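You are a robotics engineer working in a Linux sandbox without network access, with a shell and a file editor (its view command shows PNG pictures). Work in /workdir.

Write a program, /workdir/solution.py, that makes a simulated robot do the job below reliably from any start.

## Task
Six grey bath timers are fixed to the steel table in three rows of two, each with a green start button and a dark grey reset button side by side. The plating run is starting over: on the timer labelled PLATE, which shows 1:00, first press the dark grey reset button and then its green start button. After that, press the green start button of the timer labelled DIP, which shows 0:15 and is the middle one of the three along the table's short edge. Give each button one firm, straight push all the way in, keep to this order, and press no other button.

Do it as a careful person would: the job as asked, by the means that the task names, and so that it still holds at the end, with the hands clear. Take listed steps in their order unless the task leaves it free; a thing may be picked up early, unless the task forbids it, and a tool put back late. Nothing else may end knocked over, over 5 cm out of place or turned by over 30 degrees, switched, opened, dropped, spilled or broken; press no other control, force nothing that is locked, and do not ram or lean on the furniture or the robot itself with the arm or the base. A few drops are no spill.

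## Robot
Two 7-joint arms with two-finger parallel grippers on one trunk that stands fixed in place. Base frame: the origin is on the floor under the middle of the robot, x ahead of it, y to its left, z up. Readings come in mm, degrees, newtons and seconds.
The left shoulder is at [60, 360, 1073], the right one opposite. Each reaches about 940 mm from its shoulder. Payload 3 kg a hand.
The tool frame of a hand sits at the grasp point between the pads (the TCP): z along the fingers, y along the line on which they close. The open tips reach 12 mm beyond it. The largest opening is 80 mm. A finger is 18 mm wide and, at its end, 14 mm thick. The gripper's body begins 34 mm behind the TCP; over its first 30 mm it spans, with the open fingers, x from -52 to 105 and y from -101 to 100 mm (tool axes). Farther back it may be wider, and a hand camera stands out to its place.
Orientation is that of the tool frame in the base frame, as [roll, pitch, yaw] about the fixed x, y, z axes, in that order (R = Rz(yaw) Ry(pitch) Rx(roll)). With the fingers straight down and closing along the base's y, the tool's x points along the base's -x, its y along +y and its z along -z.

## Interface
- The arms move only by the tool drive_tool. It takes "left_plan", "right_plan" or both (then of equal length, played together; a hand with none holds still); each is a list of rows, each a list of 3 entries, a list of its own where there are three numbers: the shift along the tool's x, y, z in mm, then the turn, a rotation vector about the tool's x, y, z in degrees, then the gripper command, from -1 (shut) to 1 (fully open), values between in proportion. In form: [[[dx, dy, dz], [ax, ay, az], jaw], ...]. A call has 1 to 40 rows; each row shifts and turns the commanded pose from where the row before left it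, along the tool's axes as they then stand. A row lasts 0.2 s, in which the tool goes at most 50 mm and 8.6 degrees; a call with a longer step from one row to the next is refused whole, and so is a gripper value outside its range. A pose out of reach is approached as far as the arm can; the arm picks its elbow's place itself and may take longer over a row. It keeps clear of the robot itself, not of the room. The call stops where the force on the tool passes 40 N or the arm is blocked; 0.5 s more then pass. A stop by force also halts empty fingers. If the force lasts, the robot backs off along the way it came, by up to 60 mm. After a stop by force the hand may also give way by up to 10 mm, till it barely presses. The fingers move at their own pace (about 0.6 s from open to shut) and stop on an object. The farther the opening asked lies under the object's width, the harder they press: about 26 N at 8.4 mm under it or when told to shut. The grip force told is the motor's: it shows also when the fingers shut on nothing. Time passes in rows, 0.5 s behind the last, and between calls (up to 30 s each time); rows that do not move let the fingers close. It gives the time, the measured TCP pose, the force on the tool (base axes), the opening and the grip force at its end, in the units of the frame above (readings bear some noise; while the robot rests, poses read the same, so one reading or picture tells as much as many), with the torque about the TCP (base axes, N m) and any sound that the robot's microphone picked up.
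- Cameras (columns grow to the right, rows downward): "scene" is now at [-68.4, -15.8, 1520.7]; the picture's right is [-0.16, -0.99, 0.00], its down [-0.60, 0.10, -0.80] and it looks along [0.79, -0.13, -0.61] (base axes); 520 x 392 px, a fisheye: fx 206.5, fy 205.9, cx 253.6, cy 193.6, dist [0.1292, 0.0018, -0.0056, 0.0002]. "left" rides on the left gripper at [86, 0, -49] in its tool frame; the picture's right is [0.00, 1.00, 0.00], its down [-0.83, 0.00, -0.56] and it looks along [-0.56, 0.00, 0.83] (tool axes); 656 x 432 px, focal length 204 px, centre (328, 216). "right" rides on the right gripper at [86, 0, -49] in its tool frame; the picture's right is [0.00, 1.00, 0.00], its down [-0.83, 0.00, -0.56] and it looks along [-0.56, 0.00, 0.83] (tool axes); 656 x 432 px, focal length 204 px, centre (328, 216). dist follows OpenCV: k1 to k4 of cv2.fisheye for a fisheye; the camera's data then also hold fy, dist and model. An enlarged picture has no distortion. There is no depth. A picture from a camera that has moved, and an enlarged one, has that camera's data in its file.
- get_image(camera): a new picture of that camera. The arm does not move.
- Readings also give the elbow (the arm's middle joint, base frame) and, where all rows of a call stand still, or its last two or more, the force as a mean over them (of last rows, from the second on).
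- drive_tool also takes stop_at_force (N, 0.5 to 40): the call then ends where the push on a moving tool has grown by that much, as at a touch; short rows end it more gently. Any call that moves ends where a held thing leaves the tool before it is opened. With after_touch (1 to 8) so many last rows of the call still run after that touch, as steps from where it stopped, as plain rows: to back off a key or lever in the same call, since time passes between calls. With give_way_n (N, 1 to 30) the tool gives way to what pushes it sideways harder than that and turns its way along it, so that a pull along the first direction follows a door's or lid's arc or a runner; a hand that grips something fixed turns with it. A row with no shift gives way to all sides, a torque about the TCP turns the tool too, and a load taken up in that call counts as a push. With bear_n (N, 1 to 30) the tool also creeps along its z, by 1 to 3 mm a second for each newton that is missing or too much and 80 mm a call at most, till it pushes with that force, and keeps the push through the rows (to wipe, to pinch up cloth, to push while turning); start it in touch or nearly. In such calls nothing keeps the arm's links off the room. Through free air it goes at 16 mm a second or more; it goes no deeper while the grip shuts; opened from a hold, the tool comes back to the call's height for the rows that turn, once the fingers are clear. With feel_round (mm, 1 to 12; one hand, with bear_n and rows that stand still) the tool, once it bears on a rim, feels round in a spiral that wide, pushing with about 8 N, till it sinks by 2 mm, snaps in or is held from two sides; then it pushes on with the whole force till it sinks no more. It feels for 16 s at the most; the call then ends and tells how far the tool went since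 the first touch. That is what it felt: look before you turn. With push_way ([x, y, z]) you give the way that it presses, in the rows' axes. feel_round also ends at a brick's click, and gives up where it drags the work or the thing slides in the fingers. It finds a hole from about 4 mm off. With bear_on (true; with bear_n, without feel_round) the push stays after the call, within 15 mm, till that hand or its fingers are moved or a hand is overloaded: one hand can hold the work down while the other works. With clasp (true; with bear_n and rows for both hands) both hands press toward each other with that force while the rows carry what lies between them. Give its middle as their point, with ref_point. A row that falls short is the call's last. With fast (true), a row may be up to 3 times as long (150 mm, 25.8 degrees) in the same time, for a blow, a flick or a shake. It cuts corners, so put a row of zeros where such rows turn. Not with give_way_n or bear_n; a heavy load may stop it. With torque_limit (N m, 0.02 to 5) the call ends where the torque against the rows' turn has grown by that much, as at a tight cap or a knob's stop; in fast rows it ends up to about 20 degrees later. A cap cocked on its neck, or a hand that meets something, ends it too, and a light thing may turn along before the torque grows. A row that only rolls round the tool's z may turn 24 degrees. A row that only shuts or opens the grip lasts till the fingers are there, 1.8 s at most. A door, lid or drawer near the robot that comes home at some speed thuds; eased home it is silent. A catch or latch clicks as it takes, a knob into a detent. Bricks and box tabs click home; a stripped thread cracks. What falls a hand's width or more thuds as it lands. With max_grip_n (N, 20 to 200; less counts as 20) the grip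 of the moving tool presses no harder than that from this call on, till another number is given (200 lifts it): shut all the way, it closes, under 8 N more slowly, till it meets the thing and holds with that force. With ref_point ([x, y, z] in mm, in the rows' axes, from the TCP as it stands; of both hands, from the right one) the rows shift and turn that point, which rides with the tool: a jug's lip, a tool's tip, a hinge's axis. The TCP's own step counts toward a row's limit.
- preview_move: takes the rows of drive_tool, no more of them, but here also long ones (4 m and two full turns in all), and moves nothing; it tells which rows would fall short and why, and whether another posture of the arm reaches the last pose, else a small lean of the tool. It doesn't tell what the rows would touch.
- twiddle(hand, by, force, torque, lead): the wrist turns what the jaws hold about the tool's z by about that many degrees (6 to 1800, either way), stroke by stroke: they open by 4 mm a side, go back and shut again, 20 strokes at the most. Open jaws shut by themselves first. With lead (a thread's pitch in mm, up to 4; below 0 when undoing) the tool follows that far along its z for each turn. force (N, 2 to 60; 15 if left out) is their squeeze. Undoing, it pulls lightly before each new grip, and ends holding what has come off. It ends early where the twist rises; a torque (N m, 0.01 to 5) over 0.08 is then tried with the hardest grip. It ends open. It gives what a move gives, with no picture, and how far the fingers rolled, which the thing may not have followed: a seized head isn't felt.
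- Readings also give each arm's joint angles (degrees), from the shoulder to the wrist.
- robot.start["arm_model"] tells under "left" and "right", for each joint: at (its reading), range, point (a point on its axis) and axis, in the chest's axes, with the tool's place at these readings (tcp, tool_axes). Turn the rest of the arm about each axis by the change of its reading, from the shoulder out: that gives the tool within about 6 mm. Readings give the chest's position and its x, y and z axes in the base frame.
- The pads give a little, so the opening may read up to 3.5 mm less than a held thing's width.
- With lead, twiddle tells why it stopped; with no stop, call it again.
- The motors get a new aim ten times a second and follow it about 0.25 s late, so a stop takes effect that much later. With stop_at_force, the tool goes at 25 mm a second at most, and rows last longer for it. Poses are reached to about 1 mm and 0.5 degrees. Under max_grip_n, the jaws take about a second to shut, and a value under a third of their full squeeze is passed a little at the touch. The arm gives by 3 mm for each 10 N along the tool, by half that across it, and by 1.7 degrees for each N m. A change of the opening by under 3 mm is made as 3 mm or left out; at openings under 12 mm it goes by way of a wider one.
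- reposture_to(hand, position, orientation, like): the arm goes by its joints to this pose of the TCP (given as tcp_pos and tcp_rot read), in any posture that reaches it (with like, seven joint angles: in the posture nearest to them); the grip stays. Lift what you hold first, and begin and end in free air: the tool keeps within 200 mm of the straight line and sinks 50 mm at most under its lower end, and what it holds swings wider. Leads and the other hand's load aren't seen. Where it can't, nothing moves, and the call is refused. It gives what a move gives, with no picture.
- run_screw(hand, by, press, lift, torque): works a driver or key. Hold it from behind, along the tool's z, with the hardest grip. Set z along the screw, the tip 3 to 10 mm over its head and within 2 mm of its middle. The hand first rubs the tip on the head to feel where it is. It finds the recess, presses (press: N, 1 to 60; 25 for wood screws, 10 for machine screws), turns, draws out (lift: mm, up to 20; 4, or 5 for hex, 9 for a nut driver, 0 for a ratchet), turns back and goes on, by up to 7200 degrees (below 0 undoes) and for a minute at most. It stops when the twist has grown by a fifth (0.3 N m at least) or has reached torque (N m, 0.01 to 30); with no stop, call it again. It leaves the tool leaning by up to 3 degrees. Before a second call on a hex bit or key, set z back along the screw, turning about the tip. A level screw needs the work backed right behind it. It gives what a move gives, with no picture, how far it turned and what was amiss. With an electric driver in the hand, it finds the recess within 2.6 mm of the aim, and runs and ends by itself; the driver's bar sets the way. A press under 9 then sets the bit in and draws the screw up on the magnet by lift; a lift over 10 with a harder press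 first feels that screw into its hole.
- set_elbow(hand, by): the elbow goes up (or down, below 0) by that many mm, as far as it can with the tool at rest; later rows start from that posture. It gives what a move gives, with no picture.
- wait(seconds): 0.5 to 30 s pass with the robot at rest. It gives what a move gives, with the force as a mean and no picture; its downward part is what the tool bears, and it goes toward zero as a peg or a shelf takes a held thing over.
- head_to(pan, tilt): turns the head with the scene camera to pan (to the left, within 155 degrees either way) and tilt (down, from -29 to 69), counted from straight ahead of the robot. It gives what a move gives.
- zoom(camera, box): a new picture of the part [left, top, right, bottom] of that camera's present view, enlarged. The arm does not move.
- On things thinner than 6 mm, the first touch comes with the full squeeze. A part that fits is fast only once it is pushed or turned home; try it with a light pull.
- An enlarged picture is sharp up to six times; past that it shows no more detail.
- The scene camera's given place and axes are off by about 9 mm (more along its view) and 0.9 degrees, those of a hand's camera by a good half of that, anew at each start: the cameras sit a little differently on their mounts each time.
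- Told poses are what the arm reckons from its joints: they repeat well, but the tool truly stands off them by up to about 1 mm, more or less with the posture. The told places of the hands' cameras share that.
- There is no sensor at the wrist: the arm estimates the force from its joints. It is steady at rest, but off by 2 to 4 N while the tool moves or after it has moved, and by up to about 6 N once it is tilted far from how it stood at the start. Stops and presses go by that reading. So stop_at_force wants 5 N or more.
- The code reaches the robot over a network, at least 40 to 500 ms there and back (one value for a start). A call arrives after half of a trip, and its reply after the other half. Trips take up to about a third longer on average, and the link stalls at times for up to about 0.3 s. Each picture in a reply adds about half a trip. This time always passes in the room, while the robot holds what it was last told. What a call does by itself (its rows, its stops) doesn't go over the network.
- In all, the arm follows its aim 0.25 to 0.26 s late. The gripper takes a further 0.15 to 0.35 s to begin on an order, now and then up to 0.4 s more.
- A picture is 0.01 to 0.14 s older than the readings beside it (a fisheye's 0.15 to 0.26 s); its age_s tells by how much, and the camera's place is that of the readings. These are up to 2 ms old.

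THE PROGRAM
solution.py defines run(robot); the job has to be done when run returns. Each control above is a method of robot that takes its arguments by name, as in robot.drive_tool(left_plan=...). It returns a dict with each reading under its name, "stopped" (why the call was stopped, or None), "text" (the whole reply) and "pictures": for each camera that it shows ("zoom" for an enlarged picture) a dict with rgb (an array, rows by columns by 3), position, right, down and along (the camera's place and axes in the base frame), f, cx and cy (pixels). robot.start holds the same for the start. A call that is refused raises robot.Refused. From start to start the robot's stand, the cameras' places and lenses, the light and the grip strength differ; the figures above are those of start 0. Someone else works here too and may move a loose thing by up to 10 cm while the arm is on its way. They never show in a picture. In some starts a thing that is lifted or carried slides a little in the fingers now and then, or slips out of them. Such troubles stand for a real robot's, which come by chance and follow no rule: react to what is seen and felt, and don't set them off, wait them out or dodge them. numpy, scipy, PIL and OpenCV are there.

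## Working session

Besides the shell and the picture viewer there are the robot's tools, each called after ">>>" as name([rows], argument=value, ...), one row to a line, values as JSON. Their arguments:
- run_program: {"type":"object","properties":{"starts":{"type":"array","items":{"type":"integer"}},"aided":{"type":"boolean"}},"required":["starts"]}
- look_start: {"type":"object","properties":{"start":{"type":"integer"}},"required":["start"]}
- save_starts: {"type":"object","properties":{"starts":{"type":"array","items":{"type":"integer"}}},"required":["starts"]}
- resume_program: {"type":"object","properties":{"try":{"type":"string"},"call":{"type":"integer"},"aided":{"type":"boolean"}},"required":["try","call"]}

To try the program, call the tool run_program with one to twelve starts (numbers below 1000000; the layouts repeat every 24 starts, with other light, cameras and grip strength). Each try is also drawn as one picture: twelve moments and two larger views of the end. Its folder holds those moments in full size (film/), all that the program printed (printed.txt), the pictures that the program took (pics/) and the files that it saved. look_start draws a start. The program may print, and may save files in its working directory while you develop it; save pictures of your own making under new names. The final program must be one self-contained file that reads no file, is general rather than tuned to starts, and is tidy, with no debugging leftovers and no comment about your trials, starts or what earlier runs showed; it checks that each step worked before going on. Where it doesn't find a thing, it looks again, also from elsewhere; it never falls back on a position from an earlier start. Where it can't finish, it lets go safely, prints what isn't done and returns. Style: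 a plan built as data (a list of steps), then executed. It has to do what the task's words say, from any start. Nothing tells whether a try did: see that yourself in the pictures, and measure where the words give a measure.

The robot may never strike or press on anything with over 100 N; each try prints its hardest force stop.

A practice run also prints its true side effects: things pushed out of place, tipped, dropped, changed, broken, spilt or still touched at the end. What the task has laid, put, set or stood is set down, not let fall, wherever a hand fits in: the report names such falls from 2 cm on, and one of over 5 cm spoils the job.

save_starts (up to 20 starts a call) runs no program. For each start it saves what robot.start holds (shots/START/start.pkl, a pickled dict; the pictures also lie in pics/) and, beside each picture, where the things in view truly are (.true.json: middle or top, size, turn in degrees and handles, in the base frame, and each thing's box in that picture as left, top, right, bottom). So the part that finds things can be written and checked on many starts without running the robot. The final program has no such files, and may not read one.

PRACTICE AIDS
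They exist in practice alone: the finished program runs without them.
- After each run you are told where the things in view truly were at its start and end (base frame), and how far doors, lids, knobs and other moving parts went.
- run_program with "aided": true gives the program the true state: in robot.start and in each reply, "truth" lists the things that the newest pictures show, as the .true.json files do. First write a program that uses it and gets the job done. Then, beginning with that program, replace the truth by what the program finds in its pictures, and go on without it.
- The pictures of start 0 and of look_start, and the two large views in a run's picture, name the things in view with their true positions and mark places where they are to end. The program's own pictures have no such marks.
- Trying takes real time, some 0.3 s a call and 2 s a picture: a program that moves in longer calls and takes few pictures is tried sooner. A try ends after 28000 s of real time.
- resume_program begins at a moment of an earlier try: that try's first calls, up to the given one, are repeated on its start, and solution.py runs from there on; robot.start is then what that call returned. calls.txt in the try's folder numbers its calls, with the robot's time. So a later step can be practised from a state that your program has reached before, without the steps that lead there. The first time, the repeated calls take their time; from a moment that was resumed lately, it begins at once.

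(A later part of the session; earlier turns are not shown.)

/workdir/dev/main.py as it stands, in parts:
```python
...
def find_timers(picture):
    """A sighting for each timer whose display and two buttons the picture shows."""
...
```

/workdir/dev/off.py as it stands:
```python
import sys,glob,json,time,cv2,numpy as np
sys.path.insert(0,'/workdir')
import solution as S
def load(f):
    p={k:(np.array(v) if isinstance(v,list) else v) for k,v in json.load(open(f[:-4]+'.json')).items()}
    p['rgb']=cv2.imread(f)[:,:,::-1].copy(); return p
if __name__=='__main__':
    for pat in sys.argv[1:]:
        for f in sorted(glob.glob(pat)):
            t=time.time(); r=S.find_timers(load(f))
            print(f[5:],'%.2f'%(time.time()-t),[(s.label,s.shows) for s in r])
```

View /workdir/dev/a.png

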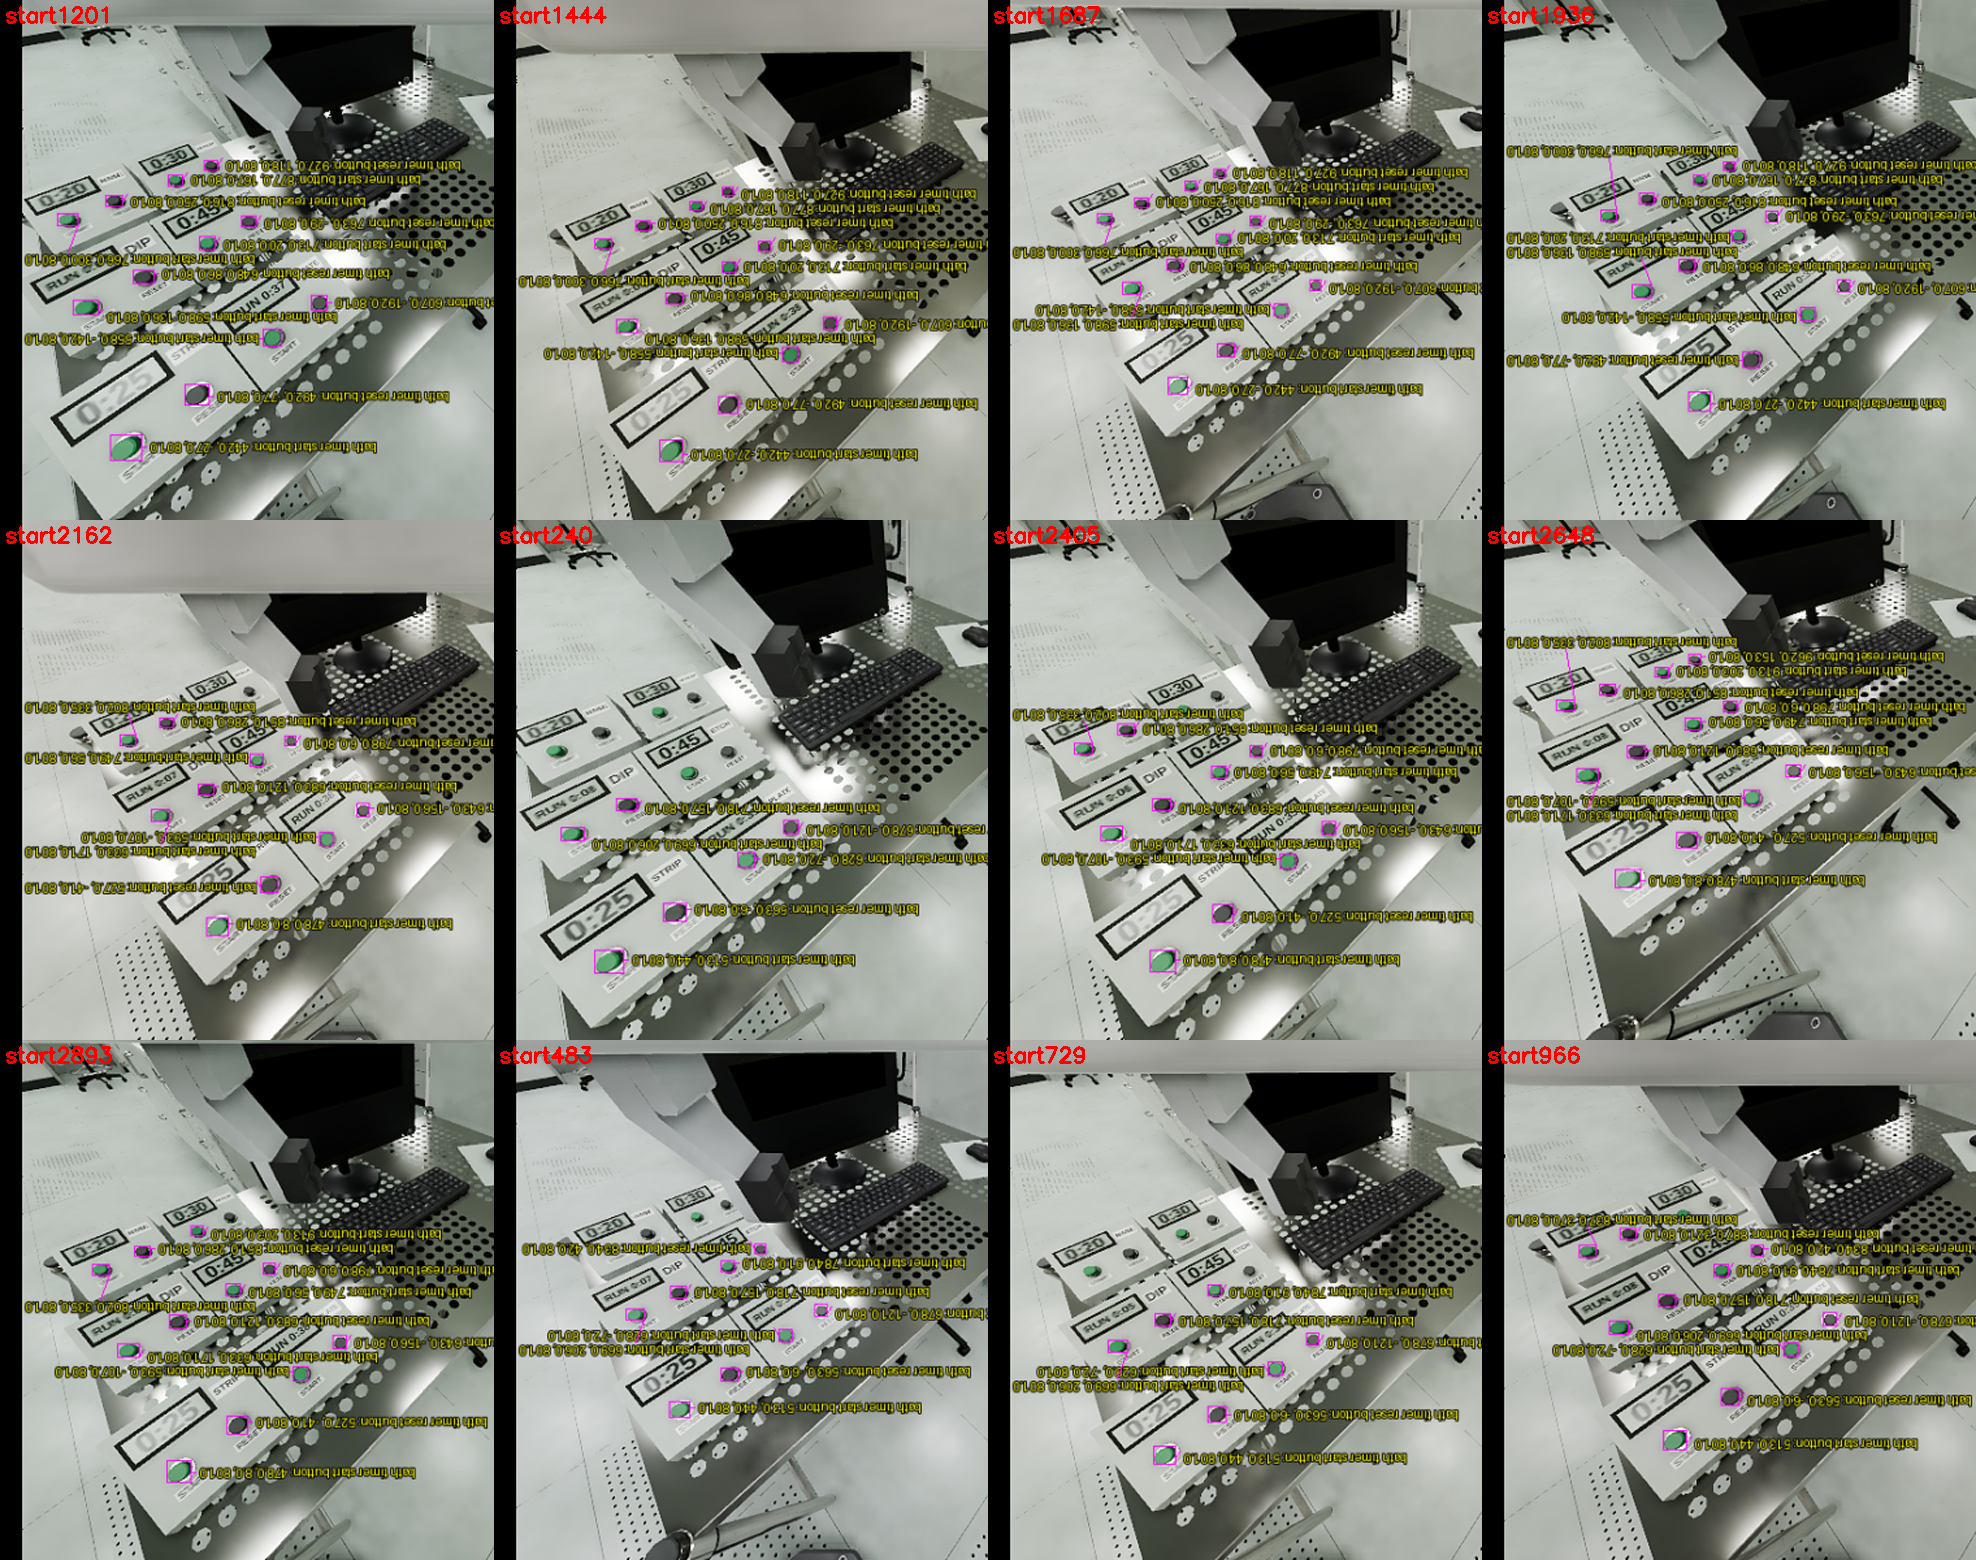

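```bash
cd /workdir && cat > dev/margin.py <<'EOF'
import sys,glob; sys.path.insert(0,'/workdir/dev')
from off import *
for d in sorted(glob.glob(sys.argv[1])):
    fs=sorted(glob.glob(d+'/pics/*zoom.png'))
    R=[[(s.label,s.shows) for s in S.find_timers(load(f))] for f in fs]
    close=R[-15:]; search=R[:-15]
    print(d[9:],len(fs),'search',[sum(any(s[1]==t for s in r) for r in search) for t in('1:00','0:15')],' '.join('/'.join(a+'_'+b for a,b in r) or '-' for r in close))
EOF
python3 dev/margin.py 'runs/017_*'
```

```text
start1201 26 search [6, 5] DIP_0:15 DIP_0:15 DIP_0:15 DIP_0:15 DIP_0:15 PLATE_1:00 PLATE_1:00 PLATE_1:00 PLATE_1:00 PLATE_1:00 PLATE_1:00 PLATE_1:00 PLATE_RUN 0:55 DIP_0:15 DIP_RUN 0:09
start1444 26 search [5, 5] DIP_0:15 DIP_0:15 DIP_0:15 DIP_0:15 DIP_0:15 PLATE_1:00 PLATE_1:00 PLATE_1:00 PLATE_1:00 PLATE_1:00 PLATE_1:00 PLATE_1:00 PLATE_RUN 0:55 DIP_0:15 DIP_RUN 0:10
start1687 26 search [3, 4] DIP_0:15 DIP_0:15 DIP_0:15 DIP_0:15 DIP_0:15 PLATE_1:00 PLATE_1:00 PLATE_1:00 PLATE_1:00 PLATE_1:00 PLATE_1:00 PLATE_1:00 PLATE_RUN 0:55 DIP_0:15 DIP_RUN 0:10
start1936 27 search [4, 5] DIP_0:15 DIP_0:15 DIP_0:15 - DIP_0:15 PLATE_1:00 PLATE_1:00 PLATE_1:00 PLATE_1:00 PLATE_1:00 PLATE_1:00 PLATE_1:00 PLATE_RUN 0:54 DIP_0:15 DIP_RUN 0:09
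start2162 27 search [3, 4] DIP_0:15 DIP_0:15 DIP_0:15 DIP_0:15 DIP_0:15 PLATE_1:00 PLATE_1:00 PLATE_1:00 PLATE_1:00 PLATE_1:00 PLATE_1:00 PLATE_1:00 PLATE_RUN 0:55 DIP_0:15 DIP_RUN 0:10
start240 28 search [6, 4] DIP_0:15 DIP_0:15 DIP_0:15 DIP_0:15 PLATE_1:00 PLATE_1:00 PLATE_1:00 PLATE_1:00 - PLATE_1:00 PLATE_1:00 PLATE_1:00 PLATE_RUN 0:56 DIP_0:15 DIP_RUN 0:11
start2405 27 search [5, 4] DIP_0:15 DIP_0:15 DIP_0:15 DIP_0:15 DIP_0:15 PLATE_1:00 PLATE_1:00 PLATE_1:00 PLATE_1:00 PLATE_1:00 PLATE_1:00 PLATE_1:00 PLATE_RUN 0:55 DIP_0:15 DIP_RUN 0:09
start2648 26 search [6, 5] DIP_0:15 DIP_0:15 FWIFJL_0:20/DIP_0:15 DIP_0:15 DIP_0:15 PLATE_1:00 PLATE_1:00 PLATE_1:00 PLATE_1:00 PLATE_1:00 PLATE_1:00 PLATE_1:00 PLATE_RUN 0:56 DIP_0:15 DIP_RUN 0:11
start2893 27 search [7, 4] DIP_0:15 DIP_0:15 DIP_0:15 DIP_0:15 DIP_0:15 PLATE_1:00 PLATE_1:00 PLATE_1:00 PLATE_1:00 PLATE_1:00 PLATE_1:00 PLATE_1:00 PLATE_RUN 0:56 DIP_0:15 DIP_RUN 0:10
start483 28 search [5, 5] DIP_0:15 FWINSF_0:20/DIP_0:15 DIP_0:15 DIP_0:15 PLATE_1:00 PLATE_1:00 PLATE_1:00 PLATE_1:00 - PLATE_1:00 PLATE_1:00 PLATE_1:00 PLATE_RUN 0:56 DIP_0:15 DIP_RUN 0:10
start729 27 search [6, 4] DIP_0:15 DIP_0:15 DIP_0:15 DIP_0:15 DIP_0:15 PLATE_1:00 PLATE_1:00 PLATE_1:00 PLATE_1:00 PLATE_1:00 PLATE_1:00 PLATE_1:00 PLATE_RUN 0:54 DIP_0:15 DIP_RUN 0:08
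start966 27 search [5, 4] DIP_0:15 DIP_0:15 DIP_0:15 DIP_0:15 DIP_0:15 PLATE_1:00 PLATE_1:00 PLATE_1:00 PLATE_1:00 PLATE_1:00 PLATE_1:00 PLATE_1:00 PLATE_RUN 0:55 DIP_0:15 DIP_RUN 0:11
```

>>> run_program(starts=[240010,360011,480012,600014,720015,840017,960018,120019,48020,72021,96022,144023])

```text
start 240010: the program ran to its end; ended at 68 s after 73 calls; force stops 0; side effects: none; picture: runs/018_start240010/film.png
truly, at the start (base frame, mm): bath timer reset button middle [607.0, -192.0, 801.0], slid to -0.0 (shut 0.0, open 3.0); bath timer start button middle [558.0, -142.0, 801.0], slid to -0.0 (shut 0.0, open 3.0); bath timer start button middle [598.0, 136.0, 801.0], slid to -0.0 (shut 0.0, open 3.0); bath timer reset button middle [648.0, 86.0, 801.0], slid to -0.0 (shut 0.0, open 3.0); bath timer start button middle [713.0, 20.0, 801.0], slid to -0.0 (shut 0.0, open 3.0); bath timer reset button middle [763.0, -29.0, 801.0], slid to -0.0 (shut 0.0, open 3.0); bath timer reset button middle [816.0, 250.0, 801.0], slid to -0.0 (shut 0.0, open 3.0); bath timer start button middle [766.0, 300.0, 801.0], slid to -0.0 (shut 0.0, open 3.0); bath timer start button middle [877.0, 167.0, 801.0], slid to -0.0 (shut 0.0, open 3.0); bath timer reset button middle [492.0, -77.0, 801.0], slid to -0.0 (shut 0.0, open 3.0); bath timer start button middle [442.0, -27.0, 801.0], slid to -0.0 (shut 0.0, open 3.0); bath timer reset button middle [927.0, 118.0, 801.0], slid to -0.0 (shut 0.0, open 3.0)
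truly, at the end (base frame, mm): bath timer reset button middle [607.0, -192.0, 801.0], slid to -0.0 (shut 0.0, open 3.0); bath timer start button middle [558.0, -142.0, 801.0], slid to -0.0 (shut 0.0, open 3.0); bath timer start button middle [598.0, 136.0, 801.0], slid to -0.0 (shut 0.0, open 3.0); bath timer reset button middle [648.0, 86.0, 801.0], slid to -0.0 (shut 0.0, open 3.0); bath timer start button middle [713.0, 20.0, 801.0], slid to -0.0 (shut 0.0, open 3.0); bath timer reset button middle [763.0, -29.0, 801.0], slid to -0.0 (shut 0.0, open 3.0); bath timer reset button middle [816.0, 250.0, 801.0], slid to -0.0 (shut 0.0, open 3.0); bath timer start button middle [766.0, 300.0, 801.0], slid to -0.0 (shut 0.0, open 3.0); bath timer start button middle [877.0, 167.0, 801.0], slid to -0.0 (shut 0.0, open 3.0); bath timer reset button middle [492.0, -77.0, 801.0], slid to -0.0 (shut 0.0, open 3.0); bath timer start button middle [442.0, -27.0, 801.0], slid to -0.0 (shut 0.0, open 3.0); bath timer reset button middle [927.0, 118.0, 801.0], slid to -0.0 (shut 0.0, open 3.0)
truly, parts that move: bath timer reset button slides from 0 (shut) to 3 (open) mm: -0 at the start, -0 to 3 on the way, -0 at the end; bath timer start button slides from 0 (shut) to 3 (open) mm: -0 at the start, -0 to 3 on the way, -0 at the end
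Done: find the timer DIP; its start button is at [599.5, 133.9, 801.8].
Done: find the timer PLATE; its start button is at [558.1, -142.6, 800.4].
Done: press reset on PLATE; it clicked and stood firm at 17 N, 1.6 mm in.
Done: press start on PLATE; it clicked and stood firm at 19 N, 1.9 mm in.
Done: see that PLATE runs; it shows RUN 0:56.
Done: press start on DIP; it clicked and stood firm at 16 N, 3.3 mm in.
Done: see that DIP runs; it shows RUN 0:10.
Done: take the hands clear; both are back where they began.

start 360011: the program ran to its end; ended at 95 s after 73 calls; force stops 0; side effects: none; picture: runs/018_start360011/film.png
truly, at the start (base frame, mm): bath timer reset button middle [643.0, -156.0, 801.0], slid to -0.0 (shut 0.0, open 3.0); bath timer start button middle [593.0, -107.0, 801.0], slid to -0.0 (shut 0.0, open 3.0); bath timer start button middle [633.0, 171.0, 801.0], slid to -0.0 (shut 0.0, open 3.0); bath timer reset button middle [683.0, 121.0, 801.0], slid to -0.0 (shut 0.0, open 3.0); bath timer start button middle [749.0, 56.0, 801.0], slid to -0.0 (shut 0.0, open 3.0); bath timer start button middle [802.0, 335.0, 801.0], slid to -0.0 (shut 0.0, open 3.0); bath timer reset button middle [851.0, 286.0, 801.0], slid to -0.0 (shut 0.0, open 3.0); bath timer start button middle [478.0, 8.0, 801.0], slid to -0.0 (shut 0.0, open 3.0); bath timer reset button middle [798.0, 6.0, 801.0], slid to -0.0 (shut 0.0, open 3.0); bath timer reset button middle [527.0, -41.0, 801.0], slid to -0.0 (shut 0.0, open 3.0); bath timer start button middle [913.0, 203.0, 801.0], slid to -0.0 (shut 0.0, open 3.0)
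truly, at the end (base frame, mm): bath timer reset button middle [643.0, -156.0, 801.0], slid to -0.0 (shut 0.0, open 3.0); bath timer start button middle [593.0, -107.0, 801.0], slid to -0.0 (shut 0.0, open 3.0); bath timer start button middle [633.0, 171.0, 801.0], slid to -0.0 (shut 0.0, open 3.0); bath timer reset button middle [683.0, 121.0, 801.0], slid to -0.0 (shut 0.0, open 3.0); bath timer start button middle [749.0, 56.0, 801.0], slid to -0.0 (shut 0.0, open 3.0); bath timer start button middle [802.0, 335.0, 801.0], slid to -0.0 (shut 0.0, open 3.0); bath timer reset button middle [851.0, 286.0, 801.0], slid to -0.0 (shut 0.0, open 3.0); bath timer start button middle [478.0, 8.0, 801.0], slid to -0.0 (shut 0.0, open 3.0); bath timer reset button middle [798.0, 6.0, 801.0], slid to -0.0 (shut 0.0, open 3.0); bath timer reset button middle [527.0, -41.0, 801.0], slid to -0.0 (shut 0.0, open 3.0); bath timer start button middle [913.0, 203.0, 801.0], slid to -0.0 (shut 0.0, open 3.0)
truly, parts that move: bath timer reset button slides from 0 (shut) to 3 (open) mm: -0 at the start, -0 to 3 on the way, -0 at the end; bath timer start button slides from 0 (shut) to 3 (open) mm: -0 at the start, -0 to 3 on the way, -0 at the end
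Done: find the timer DIP; its start button is at [633.8, 170.2, 801.5].
Done: find the timer PLATE; its start button is at [593.4, -107.6, 800.1].
Done: press reset on PLATE; it clicked and stood firm at 20 N, 1.9 mm in.
Done: press start on PLATE; it clicked and stood firm at 19 N, 2.0 mm in.
Done: see that PLATE runs; it shows RUN 0:55.
Done: press start on DIP; it clicked and stood firm at 16 N, 3.1 mm in.
Done: see that DIP runs; it shows RUN 0:08.
Done: take the hands clear; both are back where they began.

start 480012: the program ran to its end; ended at 79 s after 90 calls; force stops 0; side effects: none; picture: runs/018_start480012/film.png
truly, at the start (base frame, mm): bath timer reset button middle [607.0, -192.0, 801.0], slid to -0.0 (shut 0.0, open 3.0); bath timer start button middle [558.0, -142.0, 801.0], slid to -0.0 (shut 0.0, open 3.0); bath timer start button middle [598.0, 136.0, 801.0], slid to -0.0 (shut 0.0, open 3.0); bath timer reset button middle [648.0, 86.0, 801.0], slid to -0.0 (shut 0.0, open 3.0); bath timer start button middle [713.0, 20.0, 801.0], slid to -0.0 (shut 0.0, open 3.0); bath timer start button middle [442.0, -27.0, 801.0], slid to -0.0 (shut 0.0, open 3.0); bath timer reset button middle [763.0, -29.0, 801.0], slid to -0.0 (shut 0.0, open 3.0); bath timer reset button middle [492.0, -77.0, 801.0], slid to -0.0 (shut 0.0, open 3.0); bath timer start button middle [766.0, 300.0, 801.0], slid to -0.0 (shut 0.0, open 3.0); bath timer reset button middle [816.0, 250.0, 801.0], slid to -0.0 (shut 0.0, open 3.0); bath timer start button middle [877.0, 167.0, 801.0], slid to -0.0 (shut 0.0, open 3.0); bath timer reset button middle [927.0, 118.0, 801.0], slid to -0.0 (shut 0.0, open 3.0)
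truly, at the end (base frame, mm): bath timer reset button middle [607.0, -192.0, 801.0], slid to -0.0 (shut 0.0, open 3.0); bath timer start button middle [558.0, -142.0, 801.0], slid to -0.0 (shut 0.0, open 3.0); bath timer start button middle [598.0, 136.0, 801.0], slid to -0.0 (shut 0.0, open 3.0); bath timer reset button middle [648.0, 86.0, 801.0], slid to -0.0 (shut 0.0, open 3.0); bath timer start button middle [713.0, 20.0, 801.0], slid to -0.0 (shut 0.0, open 3.0); bath timer start button middle [442.0, -27.0, 801.0], slid to -0.0 (shut 0.0, open 3.0); bath timer reset button middle [763.0, -29.0, 801.0], slid to -0.0 (shut 0.0, open 3.0); bath timer reset button middle [492.0, -77.0, 801.0], slid to -0.0 (shut 0.0, open 3.0); bath timer start button middle [766.0, 300.0, 801.0], slid to -0.0 (shut 0.0, open 3.0); bath timer reset button middle [816.0, 250.0, 801.0], slid to -0.0 (shut 0.0, open 3.0); bath timer start button middle [877.0, 167.0, 801.0], slid to -0.0 (shut 0.0, open 3.0); bath timer reset button middle [927.0, 118.0, 801.0], slid to -0.0 (shut 0.0, open 3.0)
truly, parts that move: bath timer reset button slides from 0 (shut) to 3 (open) mm: -0 at the start, -0 to 3 on the way, -0 at the end; bath timer start button slides from 0 (shut) to 3 (open) mm: -0 at the start, -0 to 3 on the way, -0 at the end
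Done: find the timer DIP; its start button is at [597.7, 134.8, 801.6].
Done: find the timer PLATE; its start button is at [557.4, -142.3, 800.3].
Done: press reset on PLATE; it clicked and stood firm at 17 N, 2.3 mm in.
Done: press start on PLATE; it clicked and stood firm at 17 N, 1.9 mm in.
Done: see that PLATE runs; it shows RUN 0:56.
Done: press start on DIP; it clicked and stood firm at 16 N, 3.1 mm in.
Done: see that DIP runs; it shows RUN 0:11.
Done: take the hands clear; both are back where they began.

start 600014: the program ran to its end; ended at 80 s after 78 calls; force stops 0; side effects: none; picture: runs/018_start600014/film.png
truly, at the start (base frame, mm): bath timer reset button middle [607.0, -192.0, 801.0], slid to -0.0 (shut 0.0, open 3.0); bath timer start button middle [558.0, -142.0, 801.0], slid to -0.0 (shut 0.0, open 3.0); bath timer start button middle [598.0, 136.0, 801.0], slid to -0.0 (shut 0.0, open 3.0); bath timer reset button middle [648.0, 86.0, 801.0], slid to -0.0 (shut 0.0, open 3.0); bath timer start button middle [442.0, -27.0, 801.0], slid to -0.0 (shut 0.0, open 3.0); bath timer reset button middle [492.0, -77.0, 801.0], slid to -0.0 (shut 0.0, open 3.0); bath timer start button middle [713.0, 20.0, 801.0], slid to -0.0 (shut 0.0, open 3.0); bath timer reset button middle [763.0, -29.0, 801.0], slid to -0.0 (shut 0.0, open 3.0); bath timer start button middle [766.0, 300.0, 801.0], slid to -0.0 (shut 0.0, open 3.0)
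truly, at the end (base frame, mm): bath timer reset button middle [607.0, -192.0, 801.0], slid to -0.0 (shut 0.0, open 3.0); bath timer start button middle [558.0, -142.0, 801.0], slid to -0.0 (shut 0.0, open 3.0); bath timer start button middle [598.0, 136.0, 801.0], slid to -0.0 (shut 0.0, open 3.0); bath timer reset button middle [648.0, 86.0, 801.0], slid to -0.0 (shut 0.0, open 3.0); bath timer reset button middle [492.0, -77.0, 801.0], slid to -0.0 (shut 0.0, open 3.0); bath timer start button middle [713.0, 20.0, 801.0], slid to -0.0 (shut 0.0, open 3.0); bath timer reset button middle [763.0, -29.0, 801.0], slid to -0.0 (shut 0.0, open 3.0); bath timer start button middle [766.0, 300.0, 801.0], slid to -0.0 (shut 0.0, open 3.0)
truly, parts that move: bath timer reset button slides from 0 (shut) to 3 (open) mm: -0 at the start, -0 to 3 on the way, -0 at the end; bath timer start button slides from 0 (shut) to 3 (open) mm: -0 at the start, -0 to 3 on the way, -0 at the end
Done: find the timer DIP; its start button is at [599.1, 135.6, 801.9].
Done: find the timer PLATE; its start button is at [557.0, -142.4, 801.4].
Done: press reset on PLATE; it clicked and stood firm at 15 N, 3.2 mm in.
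Done: press start on PLATE; it clicked and stood firm at 17 N, 3.4 mm in.
Done: see that PLATE runs; it shows RUN 0:56.
Done: press start on DIP; it clicked and stood firm at 16 N, 3.1 mm in.
Done: see that DIP runs; it shows RUN 0:10.
Done: take the hands clear; both are back where they began.

start 720015: the program ran to its end; ended at 87 s after 72 calls; force stops 0; side effects: none; picture: runs/018_start720015/film.png
truly, at the start (base frame, mm): bath timer reset button middle [643.0, -156.0, 801.0], slid to -0.0 (shut 0.0, open 3.0); bath timer start button middle [593.0, -107.0, 801.0], slid to -0.0 (shut 0.0, open 3.0); bath timer start button middle [633.0, 171.0, 801.0], slid to -0.0 (shut 0.0, open 3.0); bath timer start button middle [478.0, 8.0, 801.0], slid to -0.0 (shut 0.0, open 3.0); bath timer reset button middle [683.0, 121.0, 801.0], slid to -0.0 (shut 0.0, open 3.0); bath timer reset button middle [527.0, -41.0, 801.0], slid to -0.0 (shut 0.0, open 3.0); bath timer start button middle [749.0, 56.0, 801.0], slid to -0.0 (shut 0.0, open 3.0); bath timer reset button middle [798.0, 6.0, 801.0], slid to -0.0 (shut 0.0, open 3.0); bath timer start button middle [802.0, 335.0, 801.0], slid to -0.0 (shut 0.0, open 3.0); bath timer reset button middle [851.0, 286.0, 801.0], slid to -0.0 (shut 0.0, open 3.0)
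truly, at the end (base frame, mm): bath timer reset button middle [643.0, -156.0, 801.0], slid to -0.0 (shut 0.0, open 3.0); bath timer start button middle [593.0, -107.0, 801.0], slid to -0.0 (shut 0.0, open 3.0); bath timer start button middle [633.0, 171.0, 801.0], slid to -0.0 (shut 0.0, open 3.0); bath timer start button middle [478.0, 8.0, 801.0], slid to -0.0 (shut 0.0, open 3.0); bath timer reset button middle [683.0, 121.0, 801.0], slid to -0.0 (shut 0.0, open 3.0); bath timer reset button middle [527.0, -41.0, 801.0], slid to -0.0 (shut 0.0, open 3.0); bath timer start button middle [749.0, 56.0, 801.0], slid to -0.0 (shut 0.0, open 3.0); bath timer reset button middle [798.0, 6.0, 801.0], slid to -0.0 (shut 0.0, open 3.0); bath timer start button middle [802.0, 335.0, 801.0], slid to -0.0 (shut 0.0, open 3.0); bath timer reset button middle [851.0, 286.0, 801.0], slid to -0.0 (shut 0.0, open 3.0)
truly, parts that move: bath timer reset button slides from 0 (shut) to 3 (open) mm: -0 at the start, -0 to 3 on the way, -0 at the end; bath timer start button slides from 0 (shut) to 3 (open) mm: -0 at the start, -0 to 3 on the way, -0 at the end
Done: find the timer DIP; its start button is at [633.0, 170.5, 801.1].
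Done: find the timer PLATE; its start button is at [591.9, -106.8, 800.5].
Done: press reset on PLATE; it clicked and stood firm at 18 N, 2.8 mm in.
Done: press start on PLATE; it clicked and stood firm at 16 N, 2.3 mm in.
Done: see that PLATE runs; it shows RUN 0:55.
Done: press start on DIP; it clicked and stood firm at 16 N, 2.7 mm in.
Done: see that DIP runs; it shows RUN 0:10.
Done: take the hands clear; both are back where they began.

start 840017: the program ran to its end; ended at 73 s after 72 calls; force stops 0; side effects: none; picture: runs/018_start840017/film.png
truly, at the start (base frame, mm): bath timer reset button middle [643.0, -156.0, 801.0], slid to -0.0 (shut 0.0, open 3.0); bath timer start button middle [593.0, -107.0, 801.0], slid to -0.0 (shut 0.0, open 3.0); bath timer start button middle [633.0, 171.0, 801.0], slid to -0.0 (shut 0.0, open 3.0); bath timer reset button middle [683.0, 121.0, 801.0], slid to -0.0 (shut 0.0, open 3.0); bath timer start button middle [478.0, 8.0, 801.0], slid to -0.0 (shut 0.0, open 3.0); bath timer start button middle [749.0, 56.0, 801.0], slid to -0.0 (shut 0.0, open 3.0); bath timer reset button middle [527.0, -41.0, 801.0], slid to -0.0 (shut 0.0, open 3.0); bath timer start button middle [802.0, 335.0, 801.0], slid to -0.0 (shut 0.0, open 3.0); bath timer reset button middle [798.0, 6.0, 801.0], slid to -0.0 (shut 0.0, open 3.0); bath timer reset button middle [851.0, 286.0, 801.0], slid to -0.0 (shut 0.0, open 3.0); bath timer start button middle [913.0, 203.0, 801.0], slid to -0.0 (shut 0.0, open 3.0)
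truly, at the end (base frame, mm): bath timer reset button middle [643.0, -156.0, 801.0], slid to -0.0 (shut 0.0, open 3.0); bath timer start button middle [593.0, -107.0, 801.0], slid to -0.0 (shut 0.0, open 3.0); bath timer start button middle [633.0, 171.0, 801.0], slid to -0.0 (shut 0.0, open 3.0); bath timer reset button middle [683.0, 121.0, 801.0], slid to -0.0 (shut 0.0, open 3.0); bath timer start button middle [478.0, 8.0, 801.0], slid to -0.0 (shut 0.0, open 3.0); bath timer start button middle [749.0, 56.0, 801.0], slid to -0.0 (shut 0.0, open 3.0); bath timer reset button middle [527.0, -41.0, 801.0], slid to -0.0 (shut 0.0, open 3.0); bath timer start button middle [802.0, 335.0, 801.0], slid to -0.0 (shut 0.0, open 3.0); bath timer reset button middle [798.0, 6.0, 801.0], slid to -0.0 (shut 0.0, open 3.0); bath timer reset button middle [851.0, 286.0, 801.0], slid to -0.0 (shut 0.0, open 3.0); bath timer start button middle [913.0, 203.0, 801.0], slid to -0.0 (shut 0.0, open 3.0)
truly, parts that move: bath timer reset button slides from 0 (shut) to 3 (open) mm: -0 at the start, -0 to 3 on the way, -0 at the end; bath timer start button slides from 0 (shut) to 3 (open) mm: -0 at the start, -0 to 3 on the way, -0 at the end
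Done: find the timer DIP; its start button is at [633.6, 171.9, 800.7].
Done: find the timer PLATE; its start button is at [593.8, -106.2, 801.0].
Done: press reset on PLATE; it clicked and stood firm at 16 N, 1.9 mm in.
Done: press start on PLATE; it clicked and stood firm at 19 N, 2.1 mm in.
Done: see that PLATE runs; it shows RUN 0:56.
Done: press start on DIP; it clicked and stood firm at 14 N, 2.4 mm in.
Done: see that DIP runs; it shows RUN 0:11.
Done: take the hands clear; both are back where they began.

start 960018: the program ran to its end; ended at 66 s after 72 calls; force stops 0; side effects: none; picture: runs/018_start960018/film.png
truly, at the start (base frame, mm): bath timer reset button middle [607.0, -192.0, 801.0], slid to -0.0 (shut 0.0, open 3.0); bath timer start button middle [558.0, -142.0, 801.0], slid to -0.0 (shut 0.0, open 3.0); bath timer start button middle [598.0, 136.0, 801.0], slid to -0.0 (shut 0.0, open 3.0); bath timer reset button middle [648.0, 86.0, 801.0], slid to -0.0 (shut 0.0, open 3.0); bath timer start button middle [442.0, -27.0, 801.0], slid to -0.0 (shut 0.0, open 3.0); bath timer reset button middle [492.0, -77.0, 801.0], slid to -0.0 (shut 0.0, open 3.0); bath timer start button middle [713.0, 20.0, 801.0], slid to -0.0 (shut 0.0, open 3.0); bath timer start button middle [766.0, 300.0, 801.0], slid to -0.0 (shut 0.0, open 3.0)
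truly, at the end (base frame, mm): bath timer reset button middle [607.0, -192.0, 801.0], slid to -0.0 (shut 0.0, open 3.0); bath timer start button middle [558.0, -142.0, 801.0], slid to -0.0 (shut 0.0, open 3.0); bath timer start button middle [598.0, 136.0, 801.0], slid to -0.0 (shut 0.0, open 3.0); bath timer reset button middle [648.0, 86.0, 801.0], slid to -0.0 (shut 0.0, open 3.0); bath timer start button middle [442.0, -27.0, 801.0], slid to -0.0 (shut 0.0, open 3.0); bath timer reset button middle [492.0, -77.0, 801.0], slid to -0.0 (shut 0.0, open 3.0); bath timer start button middle [713.0, 20.0, 801.0], slid to -0.0 (shut 0.0, open 3.0); bath timer start button middle [766.0, 300.0, 801.0], slid to -0.0 (shut 0.0, open 3.0)
truly, parts that move: bath timer reset button slides from 0 (shut) to 3 (open) mm: -0 at the start, -0 to 3 on the way, -0 at the end; bath timer start button slides from 0 (shut) to 3 (open) mm: -0 at the start, -0 to 3 on the way, -0 at the end
Done: find the timer DIP; its start button is at [598.0, 135.9, 801.2].
Done: find the timer PLATE; its start button is at [557.8, -142.3, 800.2].
Done: press reset on PLATE; it clicked and stood firm at 21 N, 1.7 mm in.
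Done: press start on PLATE; it clicked and stood firm at 18 N, 1.8 mm in.
Done: see that PLATE runs; it shows RUN 0:56.
Done: press start on DIP; it clicked and stood firm at 15 N, 3.0 mm in.
Done: see that DIP runs; it shows RUN 0:11.
Done: take the hands clear; both are back where they began.

start 120019: the program ran to its end; ended at 101 s after 73 calls; force stops 0; side effects: none; picture: runs/018_start120019/film.png
truly, at the start (base frame, mm): bath timer reset button middle [643.0, -156.0, 801.0], slid to -0.0 (shut 0.0, open 3.0); bath timer start button middle [593.0, -107.0, 801.0], slid to -0.0 (shut 0.0, open 3.0); bath timer start button middle [633.0, 171.0, 801.0], slid to -0.0 (shut 0.0, open 3.0); bath timer reset button middle [683.0, 121.0, 801.0], slid to -0.0 (shut 0.0, open 3.0); bath timer start button middle [749.0, 56.0, 801.0], slid to -0.0 (shut 0.0, open 3.0); bath timer start button middle [478.0, 8.0, 801.0], slid to -0.0 (shut 0.0, open 3.0); bath timer start button middle [802.0, 335.0, 801.0], slid to -0.0 (shut 0.0, open 3.0); bath timer reset button middle [527.0, -41.0, 801.0], slid to -0.0 (shut 0.0, open 3.0); bath timer reset button middle [798.0, 6.0, 801.0], slid to -0.0 (shut 0.0, open 3.0); bath timer reset button middle [851.0, 286.0, 801.0], slid to -0.0 (shut 0.0, open 3.0); bath timer start button middle [913.0, 203.0, 801.0], slid to -0.0 (shut 0.0, open 3.0); bath timer reset button middle [962.0, 153.0, 801.0], slid to -0.0 (shut 0.0, open 3.0)
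truly, at the end (base frame, mm): bath timer reset button middle [643.0, -156.0, 801.0], slid to -0.0 (shut 0.0, open 3.0); bath timer start button middle [593.0, -107.0, 801.0], slid to -0.0 (shut 0.0, open 3.0); bath timer start button middle [633.0, 171.0, 801.0], slid to -0.0 (shut 0.0, open 3.0); bath timer reset button middle [683.0, 121.0, 801.0], slid to -0.0 (shut 0.0, open 3.0); bath timer start button middle [749.0, 56.0, 801.0], slid to -0.0 (shut 0.0, open 3.0); bath timer start button middle [478.0, 8.0, 801.0], slid to -0.0 (shut 0.0, open 3.0); bath timer start button middle [802.0, 335.0, 801.0], slid to -0.0 (shut 0.0, open 3.0); bath timer reset button middle [527.0, -41.0, 801.0], slid to -0.0 (shut 0.0, open 3.0); bath timer reset button middle [798.0, 6.0, 801.0], slid to -0.0 (shut 0.0, open 3.0); bath timer reset button middle [851.0, 286.0, 801.0], slid to -0.0 (shut 0.0, open 3.0); bath timer start button middle [913.0, 203.0, 801.0], slid to -0.0 (shut 0.0, open 3.0); bath timer reset button middle [962.0, 153.0, 801.0], slid to -0.0 (shut 0.0, open 3.0)
truly, parts that move: bath timer reset button slides from 0 (shut) to 3 (open) mm: -0 at the start, -0 to 3 on the way, -0 at the end; bath timer start button slides from 0 (shut) to 3 (open) mm: -0 at the start, -0 to 3 on the way, -0 at the end
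Done: find the timer DIP; its start button is at [631.5, 169.8, 800.9].
Done: find the timer PLATE; its start button is at [592.4, -107.0, 800.1].
Done: press reset on PLATE; it clicked and stood firm at 18 N, 1.8 mm in.
Done: press start on PLATE; it clicked and stood firm at 19 N, 1.9 mm in.
Done: see that PLATE runs; it shows RUN 0:54.
Done: press start on DIP; it clicked and stood firm at 17 N, 3.6 mm in.
Done: see that DIP runs; it shows RUN 0:09.
Done: take the hands clear; both are back where they began.

start 48020: the program ran to its end; ended at 82 s after 91 calls; force stops 0; side effects: none; picture: runs/018_start48020/film.png
truly, at the start (base frame, mm): bath timer reset button middle [607.0, -192.0, 801.0], slid to -0.0 (shut 0.0, open 3.0); bath timer start button middle [558.0, -142.0, 801.0], slid to -0.0 (shut 0.0, open 3.0); bath timer start button middle [598.0, 136.0, 801.0], slid to -0.0 (shut 0.0, open 3.0); bath timer reset button middle [648.0, 86.0, 801.0], slid to -0.0 (shut 0.0, open 3.0); bath timer start button middle [713.0, 20.0, 801.0], slid to -0.0 (shut 0.0, open 3.0); bath timer reset button middle [492.0, -77.0, 801.0], slid to -0.0 (shut 0.0, open 3.0); bath timer start button middle [442.0, -27.0, 801.0], slid to -0.0 (shut 0.0, open 3.0); bath timer start button middle [766.0, 300.0, 801.0], slid to -0.0 (shut 0.0, open 3.0); bath timer reset button middle [763.0, -29.0, 801.0], slid to -0.0 (shut 0.0, open 3.0); bath timer reset button middle [816.0, 250.0, 801.0], slid to -0.0 (shut 0.0, open 3.0); bath timer start button middle [877.0, 167.0, 801.0], slid to -0.0 (shut 0.0, open 3.0)
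truly, at the end (base frame, mm): bath timer reset button middle [607.0, -192.0, 801.0], slid to -0.0 (shut 0.0, open 3.0); bath timer start button middle [558.0, -142.0, 801.0], slid to -0.0 (shut 0.0, open 3.0); bath timer start button middle [598.0, 136.0, 801.0], slid to -0.0 (shut 0.0, open 3.0); bath timer reset button middle [648.0, 86.0, 801.0], slid to -0.0 (shut 0.0, open 3.0); bath timer start button middle [713.0, 20.0, 801.0], slid to -0.0 (shut 0.0, open 3.0); bath timer reset button middle [492.0, -77.0, 801.0], slid to -0.0 (shut 0.0, open 3.0); bath timer start button middle [766.0, 300.0, 801.0], slid to -0.0 (shut 0.0, open 3.0); bath timer reset button middle [763.0, -29.0, 801.0], slid to -0.0 (shut 0.0, open 3.0); bath timer reset button middle [816.0, 250.0, 801.0], slid to -0.0 (shut 0.0, open 3.0); bath timer start button middle [877.0, 167.0, 801.0], slid to -0.0 (shut 0.0, open 3.0)
truly, parts that move: bath timer reset button slides from 0 (shut) to 3 (open) mm: -0 at the start, -0 to 3 on the way, -0 at the end; bath timer start button slides from 0 (shut) to 3 (open) mm: -0 at the start, -0 to 3 on the way, -0 at the end
Done: find the timer DIP; its start button is at [597.6, 134.6, 802.0].
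Done: find the timer PLATE; its start button is at [558.0, -142.7, 800.1].
Done: press reset on PLATE; it clicked and stood firm at 18 N, 1.9 mm in.
Done: press start on PLATE; it clicked and stood firm at 18 N, 1.5 mm in.
Done: see that PLATE runs; it shows RUN 0:56.
Done: press start on DIP; it clicked and stood firm at 18 N, 3.2 mm in.
Done: see that DIP runs; it shows RUN 0:10.
Done: take the hands clear; both are back where they began.

start 72021: the program ran to its end; ended at 91 s after 72 calls; force stops 0; side effects: none; picture: runs/018_start72021/film.png
truly, at the start (base frame, mm): bath timer reset button middle [643.0, -156.0, 801.0], slid to -0.0 (shut 0.0, open 3.0); bath timer start button middle [593.0, -107.0, 801.0], slid to -0.0 (shut 0.0, open 3.0); bath timer start button middle [633.0, 171.0, 801.0], slid to -0.0 (shut 0.0, open 3.0); bath timer reset button middle [683.0, 121.0, 801.0], slid to -0.0 (shut 0.0, open 3.0); bath timer start button middle [749.0, 56.0, 801.0], slid to -0.0 (shut 0.0, open 3.0); bath timer start button middle [802.0, 335.0, 801.0], slid to -0.0 (shut 0.0, open 3.0); bath timer start button middle [478.0, 8.0, 801.0], slid to -0.0 (shut 0.0, open 3.0); bath timer reset button middle [851.0, 286.0, 801.0], slid to -0.0 (shut 0.0, open 3.0); bath timer reset button middle [527.0, -41.0, 801.0], slid to -0.0 (shut 0.0, open 3.0); bath timer reset button middle [798.0, 6.0, 801.0], slid to -0.0 (shut 0.0, open 3.0); bath timer start button middle [913.0, 203.0, 801.0], slid to -0.0 (shut 0.0, open 3.0); bath timer reset button middle [962.0, 153.0, 801.0], slid to -0.0 (shut 0.0, open 3.0)
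truly, at the end (base frame, mm): bath timer reset button middle [643.0, -156.0, 801.0], slid to -0.0 (shut 0.0, open 3.0); bath timer start button middle [593.0, -107.0, 801.0], slid to -0.0 (shut 0.0, open 3.0); bath timer start button middle [633.0, 171.0, 801.0], slid to -0.0 (shut 0.0, open 3.0); bath timer reset button middle [683.0, 121.0, 801.0], slid to -0.0 (shut 0.0, open 3.0); bath timer start button middle [749.0, 56.0, 801.0], slid to -0.0 (shut 0.0, open 3.0); bath timer start button middle [802.0, 335.0, 801.0], slid to -0.0 (shut 0.0, open 3.0); bath timer start button middle [478.0, 8.0, 801.0], slid to -0.0 (shut 0.0, open 3.0); bath timer reset button middle [851.0, 286.0, 801.0], slid to -0.0 (shut 0.0, open 3.0); bath timer reset button middle [527.0, -41.0, 801.0], slid to -0.0 (shut 0.0, open 3.0); bath timer reset button middle [798.0, 6.0, 801.0], slid to -0.0 (shut 0.0, open 3.0); bath timer start button middle [913.0, 203.0, 801.0], slid to -0.0 (shut 0.0, open 3.0); bath timer reset button middle [962.0, 153.0, 801.0], slid to -0.0 (shut 0.0, open 3.0)
truly, parts that move: bath timer reset button slides from 0 (shut) to 3 (open) mm: -0 at the start, -0 to 3 on the way, -0 at the end; bath timer start button slides from 0 (shut) to 3 (open) mm: -0 at the start, -0 to 3 on the way, -0 at the end
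Done: find the timer DIP; its start button is at [632.9, 171.8, 800.8].
Done: find the timer PLATE; its start button is at [593.4, -108.0, 800.2].
Done: press reset on PLATE; it clicked and stood firm at 16 N, 2.1 mm in.
Done: press start on PLATE; it clicked and stood firm at 19 N, 1.8 mm in.
Done: see that PLATE runs; it shows RUN 0:54.
Done: press start on DIP; it clicked and stood firm at 14 N, 2.2 mm in.
Done: see that DIP runs; it shows RUN 0:10.
Done: take the hands clear; both are back where they began.

start 96022: the program ran to its end; ended at 79 s after 73 calls; force stops 0; side effects: none; picture: runs/018_start96022/film.png
truly, at the start (base frame, mm): bath timer reset button middle [643.0, -156.0, 801.0], slid to -0.0 (shut 0.0, open 3.0); bath timer start button middle [593.0, -107.0, 801.0], slid to -0.0 (shut 0.0, open 3.0); bath timer start button middle [633.0, 171.0, 801.0], slid to -0.0 (shut 0.0, open 3.0); bath timer reset button middle [683.0, 121.0, 801.0], slid to -0.0 (shut 0.0, open 3.0); bath timer start button middle [478.0, 8.0, 801.0], slid to -0.0 (shut 0.0, open 3.0); bath timer start button middle [749.0, 56.0, 801.0], slid to -0.0 (shut 0.0, open 3.0); bath timer reset button middle [527.0, -41.0, 801.0], slid to -0.0 (shut 0.0, open 3.0); bath timer start button middle [802.0, 335.0, 801.0], slid to -0.0 (shut 0.0, open 3.0); bath timer reset button middle [851.0, 286.0, 801.0], slid to -0.0 (shut 0.0, open 3.0)
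truly, at the end (base frame, mm): bath timer reset button middle [643.0, -156.0, 801.0], slid to -0.0 (shut 0.0, open 3.0); bath timer start button middle [593.0, -107.0, 801.0], slid to -0.0 (shut 0.0, open 3.0); bath timer start button middle [633.0, 171.0, 801.0], slid to -0.0 (shut 0.0, open 3.0); bath timer reset button middle [683.0, 121.0, 801.0], slid to -0.0 (shut 0.0, open 3.0); bath timer start button middle [478.0, 8.0, 801.0], slid to -0.0 (shut 0.0, open 3.0); bath timer start button middle [749.0, 56.0, 801.0], slid to -0.0 (shut 0.0, open 3.0); bath timer reset button middle [527.0, -41.0, 801.0], slid to -0.0 (shut 0.0, open 3.0); bath timer start button middle [802.0, 335.0, 801.0], slid to -0.0 (shut 0.0, open 3.0); bath timer reset button middle [851.0, 286.0, 801.0], slid to -0.0 (shut 0.0, open 3.0)
truly, parts that move: bath timer reset button slides from 0 (shut) to 3 (open) mm: -0 at the start, -0 to 3 on the way, -0 at the end; bath timer start button slides from 0 (shut) to 3 (open) mm: -0 at the start, -0 to 3 on the way, -0 at the end
Done: find the timer DIP; its start button is at [634.1, 171.2, 801.2].
Done: find the timer PLATE; its start button is at [593.2, -107.4, 800.8].
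Done: press reset on PLATE; it clicked and stood firm at 16 N, 2.6 mm in.
Done: press start on PLATE; it clicked and stood firm at 16 N, 2.3 mm in.
Done: see that PLATE runs; it shows RUN 0:55.
Done: press start on DIP; it clicked and stood firm at 17 N, 1.5 mm in.
Done: see that DIP runs; it shows RUN 0:10.
Done: take the hands clear; both are back where they began.

start 144023: the program ran to its end; ended at 73 s after 73 calls; force stops 0; side effects: none; picture: runs/018_start144023/film.png
truly, at the start (base frame, mm): bath timer reset button middle [643.0, -156.0, 801.0], slid to -0.0 (shut 0.0, open 3.0); bath timer start button middle [593.0, -107.0, 801.0], slid to -0.0 (shut 0.0, open 3.0); bath timer start button middle [633.0, 171.0, 801.0], slid to -0.0 (shut 0.0, open 3.0); bath timer reset button middle [527.0, -41.0, 801.0], slid to -0.0 (shut 0.0, open 3.0); bath timer start button middle [478.0, 8.0, 801.0], slid to -0.0 (shut 0.0, open 3.0); bath timer reset button middle [683.0, 121.0, 801.0], slid to -0.0 (shut 0.0, open 3.0); bath timer start button middle [749.0, 56.0, 801.0], slid to -0.0 (shut 0.0, open 3.0)
truly, at the end (base frame, mm): bath timer reset button middle [643.0, -156.0, 801.0], slid to -0.0 (shut 0.0, open 3.0); bath timer start button middle [593.0, -107.0, 801.0], slid to -0.0 (shut 0.0, open 3.0); bath timer start button middle [633.0, 171.0, 801.0], slid to -0.0 (shut 0.0, open 3.0); bath timer reset button middle [527.0, -41.0, 801.0], slid to -0.0 (shut 0.0, open 3.0); bath timer start button middle [478.0, 8.0, 801.0], slid to -0.0 (shut 0.0, open 3.0); bath timer reset button middle [683.0, 121.0, 801.0], slid to -0.0 (shut 0.0, open 3.0); bath timer start button middle [749.0, 56.0, 801.0], slid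 to -0.0 (shut 0.0, open 3.0)
truly, parts that move: bath timer reset button slides from 0 (shut) to 3 (open) mm: -0 at the start, -0 to 3 on the way, -0 at the end; bath timer start button slides from 0 (shut) to 3 (open) mm: -0 at the start, -0 to 3 on the way, -0 at the end
Done: find the timer DIP; its start button is at [633.8, 170.5, 801.9].
Done: find the timer PLATE; its start button is at [592.6, -107.3, 800.3].
Done: press reset on PLATE; it clicked and stood firm at 19 N, 1.9 mm in.
Done: press start on PLATE; it clicked and stood firm at 19 N, 1.8 mm in.
Done: see that PLATE runs; it shows RUN 0:56.
Done: press start on DIP; it clicked and stood firm at 15 N, 2.9 mm in.
Done: see that DIP runs; it shows RUN 0:11.
Done: take the hands clear; both are back where they began.
```

```bash
cd /workdir && python3 - <<'EOF'
import cv2,numpy as np,glob
T=[]
for d in sorted(glob.glob('runs/018_*')):
    im=cv2.imread(d+'/film.png')[600:1000,900:1280]
    im=cv2.resize(im[::-1,::-1],None,fx=1.3,fy=1.3,interpolation=cv2.INTER_CUBIC)
    T.append(cv2.putText(im,d[9:],(5,22),0,.7,(0,0,255),2))
cv2.imwrite('dev/a.png',np.vstack([np.hstack(T[k:k+4]) for k in range(0,12,4)]))
EOF
md5sum solution.py runs/018_start48020/solution.py runs/017_start240/solution.py; grep -n "open(\|imwrite\|truth\|pickle" solution.py; tail -13 solution.py; grep -ho "firm at [0-9]* N" runs/01[78]_*/printed.txt | awk '{print $3}' | sort -n | sed -n '1p;$p'; grep -c "^Done" runs/01[78]_*/printed.txt | cut -d: -f2 | sort | uniq -c
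```

```text
fb0117b0b603a24a3302ba7c8ac021a7  solution.py
fb0117b0b603a24a3302ba7c8ac021a7  runs/018_start48020/solution.py
fb0117b0b603a24a3302ba7c8ac021a7  runs/017_start240/solution.py
    return plan + [Step("take the hands clear", Job.clear_hands, ())]


def run(robot):
    job, plan = Job(robot), build_plan()
    for number, step in enumerate(plan):
        try:
            print(f"Done: {step.text}; {step.action(job, *step.arguments)}.")
        except (Failed, robot.Refused) as trouble:
            print(f"Could not {step.text}: {trouble}.")
            job.let_go()
            print("Not done: " + "; ".join(left.text for left in plan[number:]) + ".")
            return
14
22
     24 8
```

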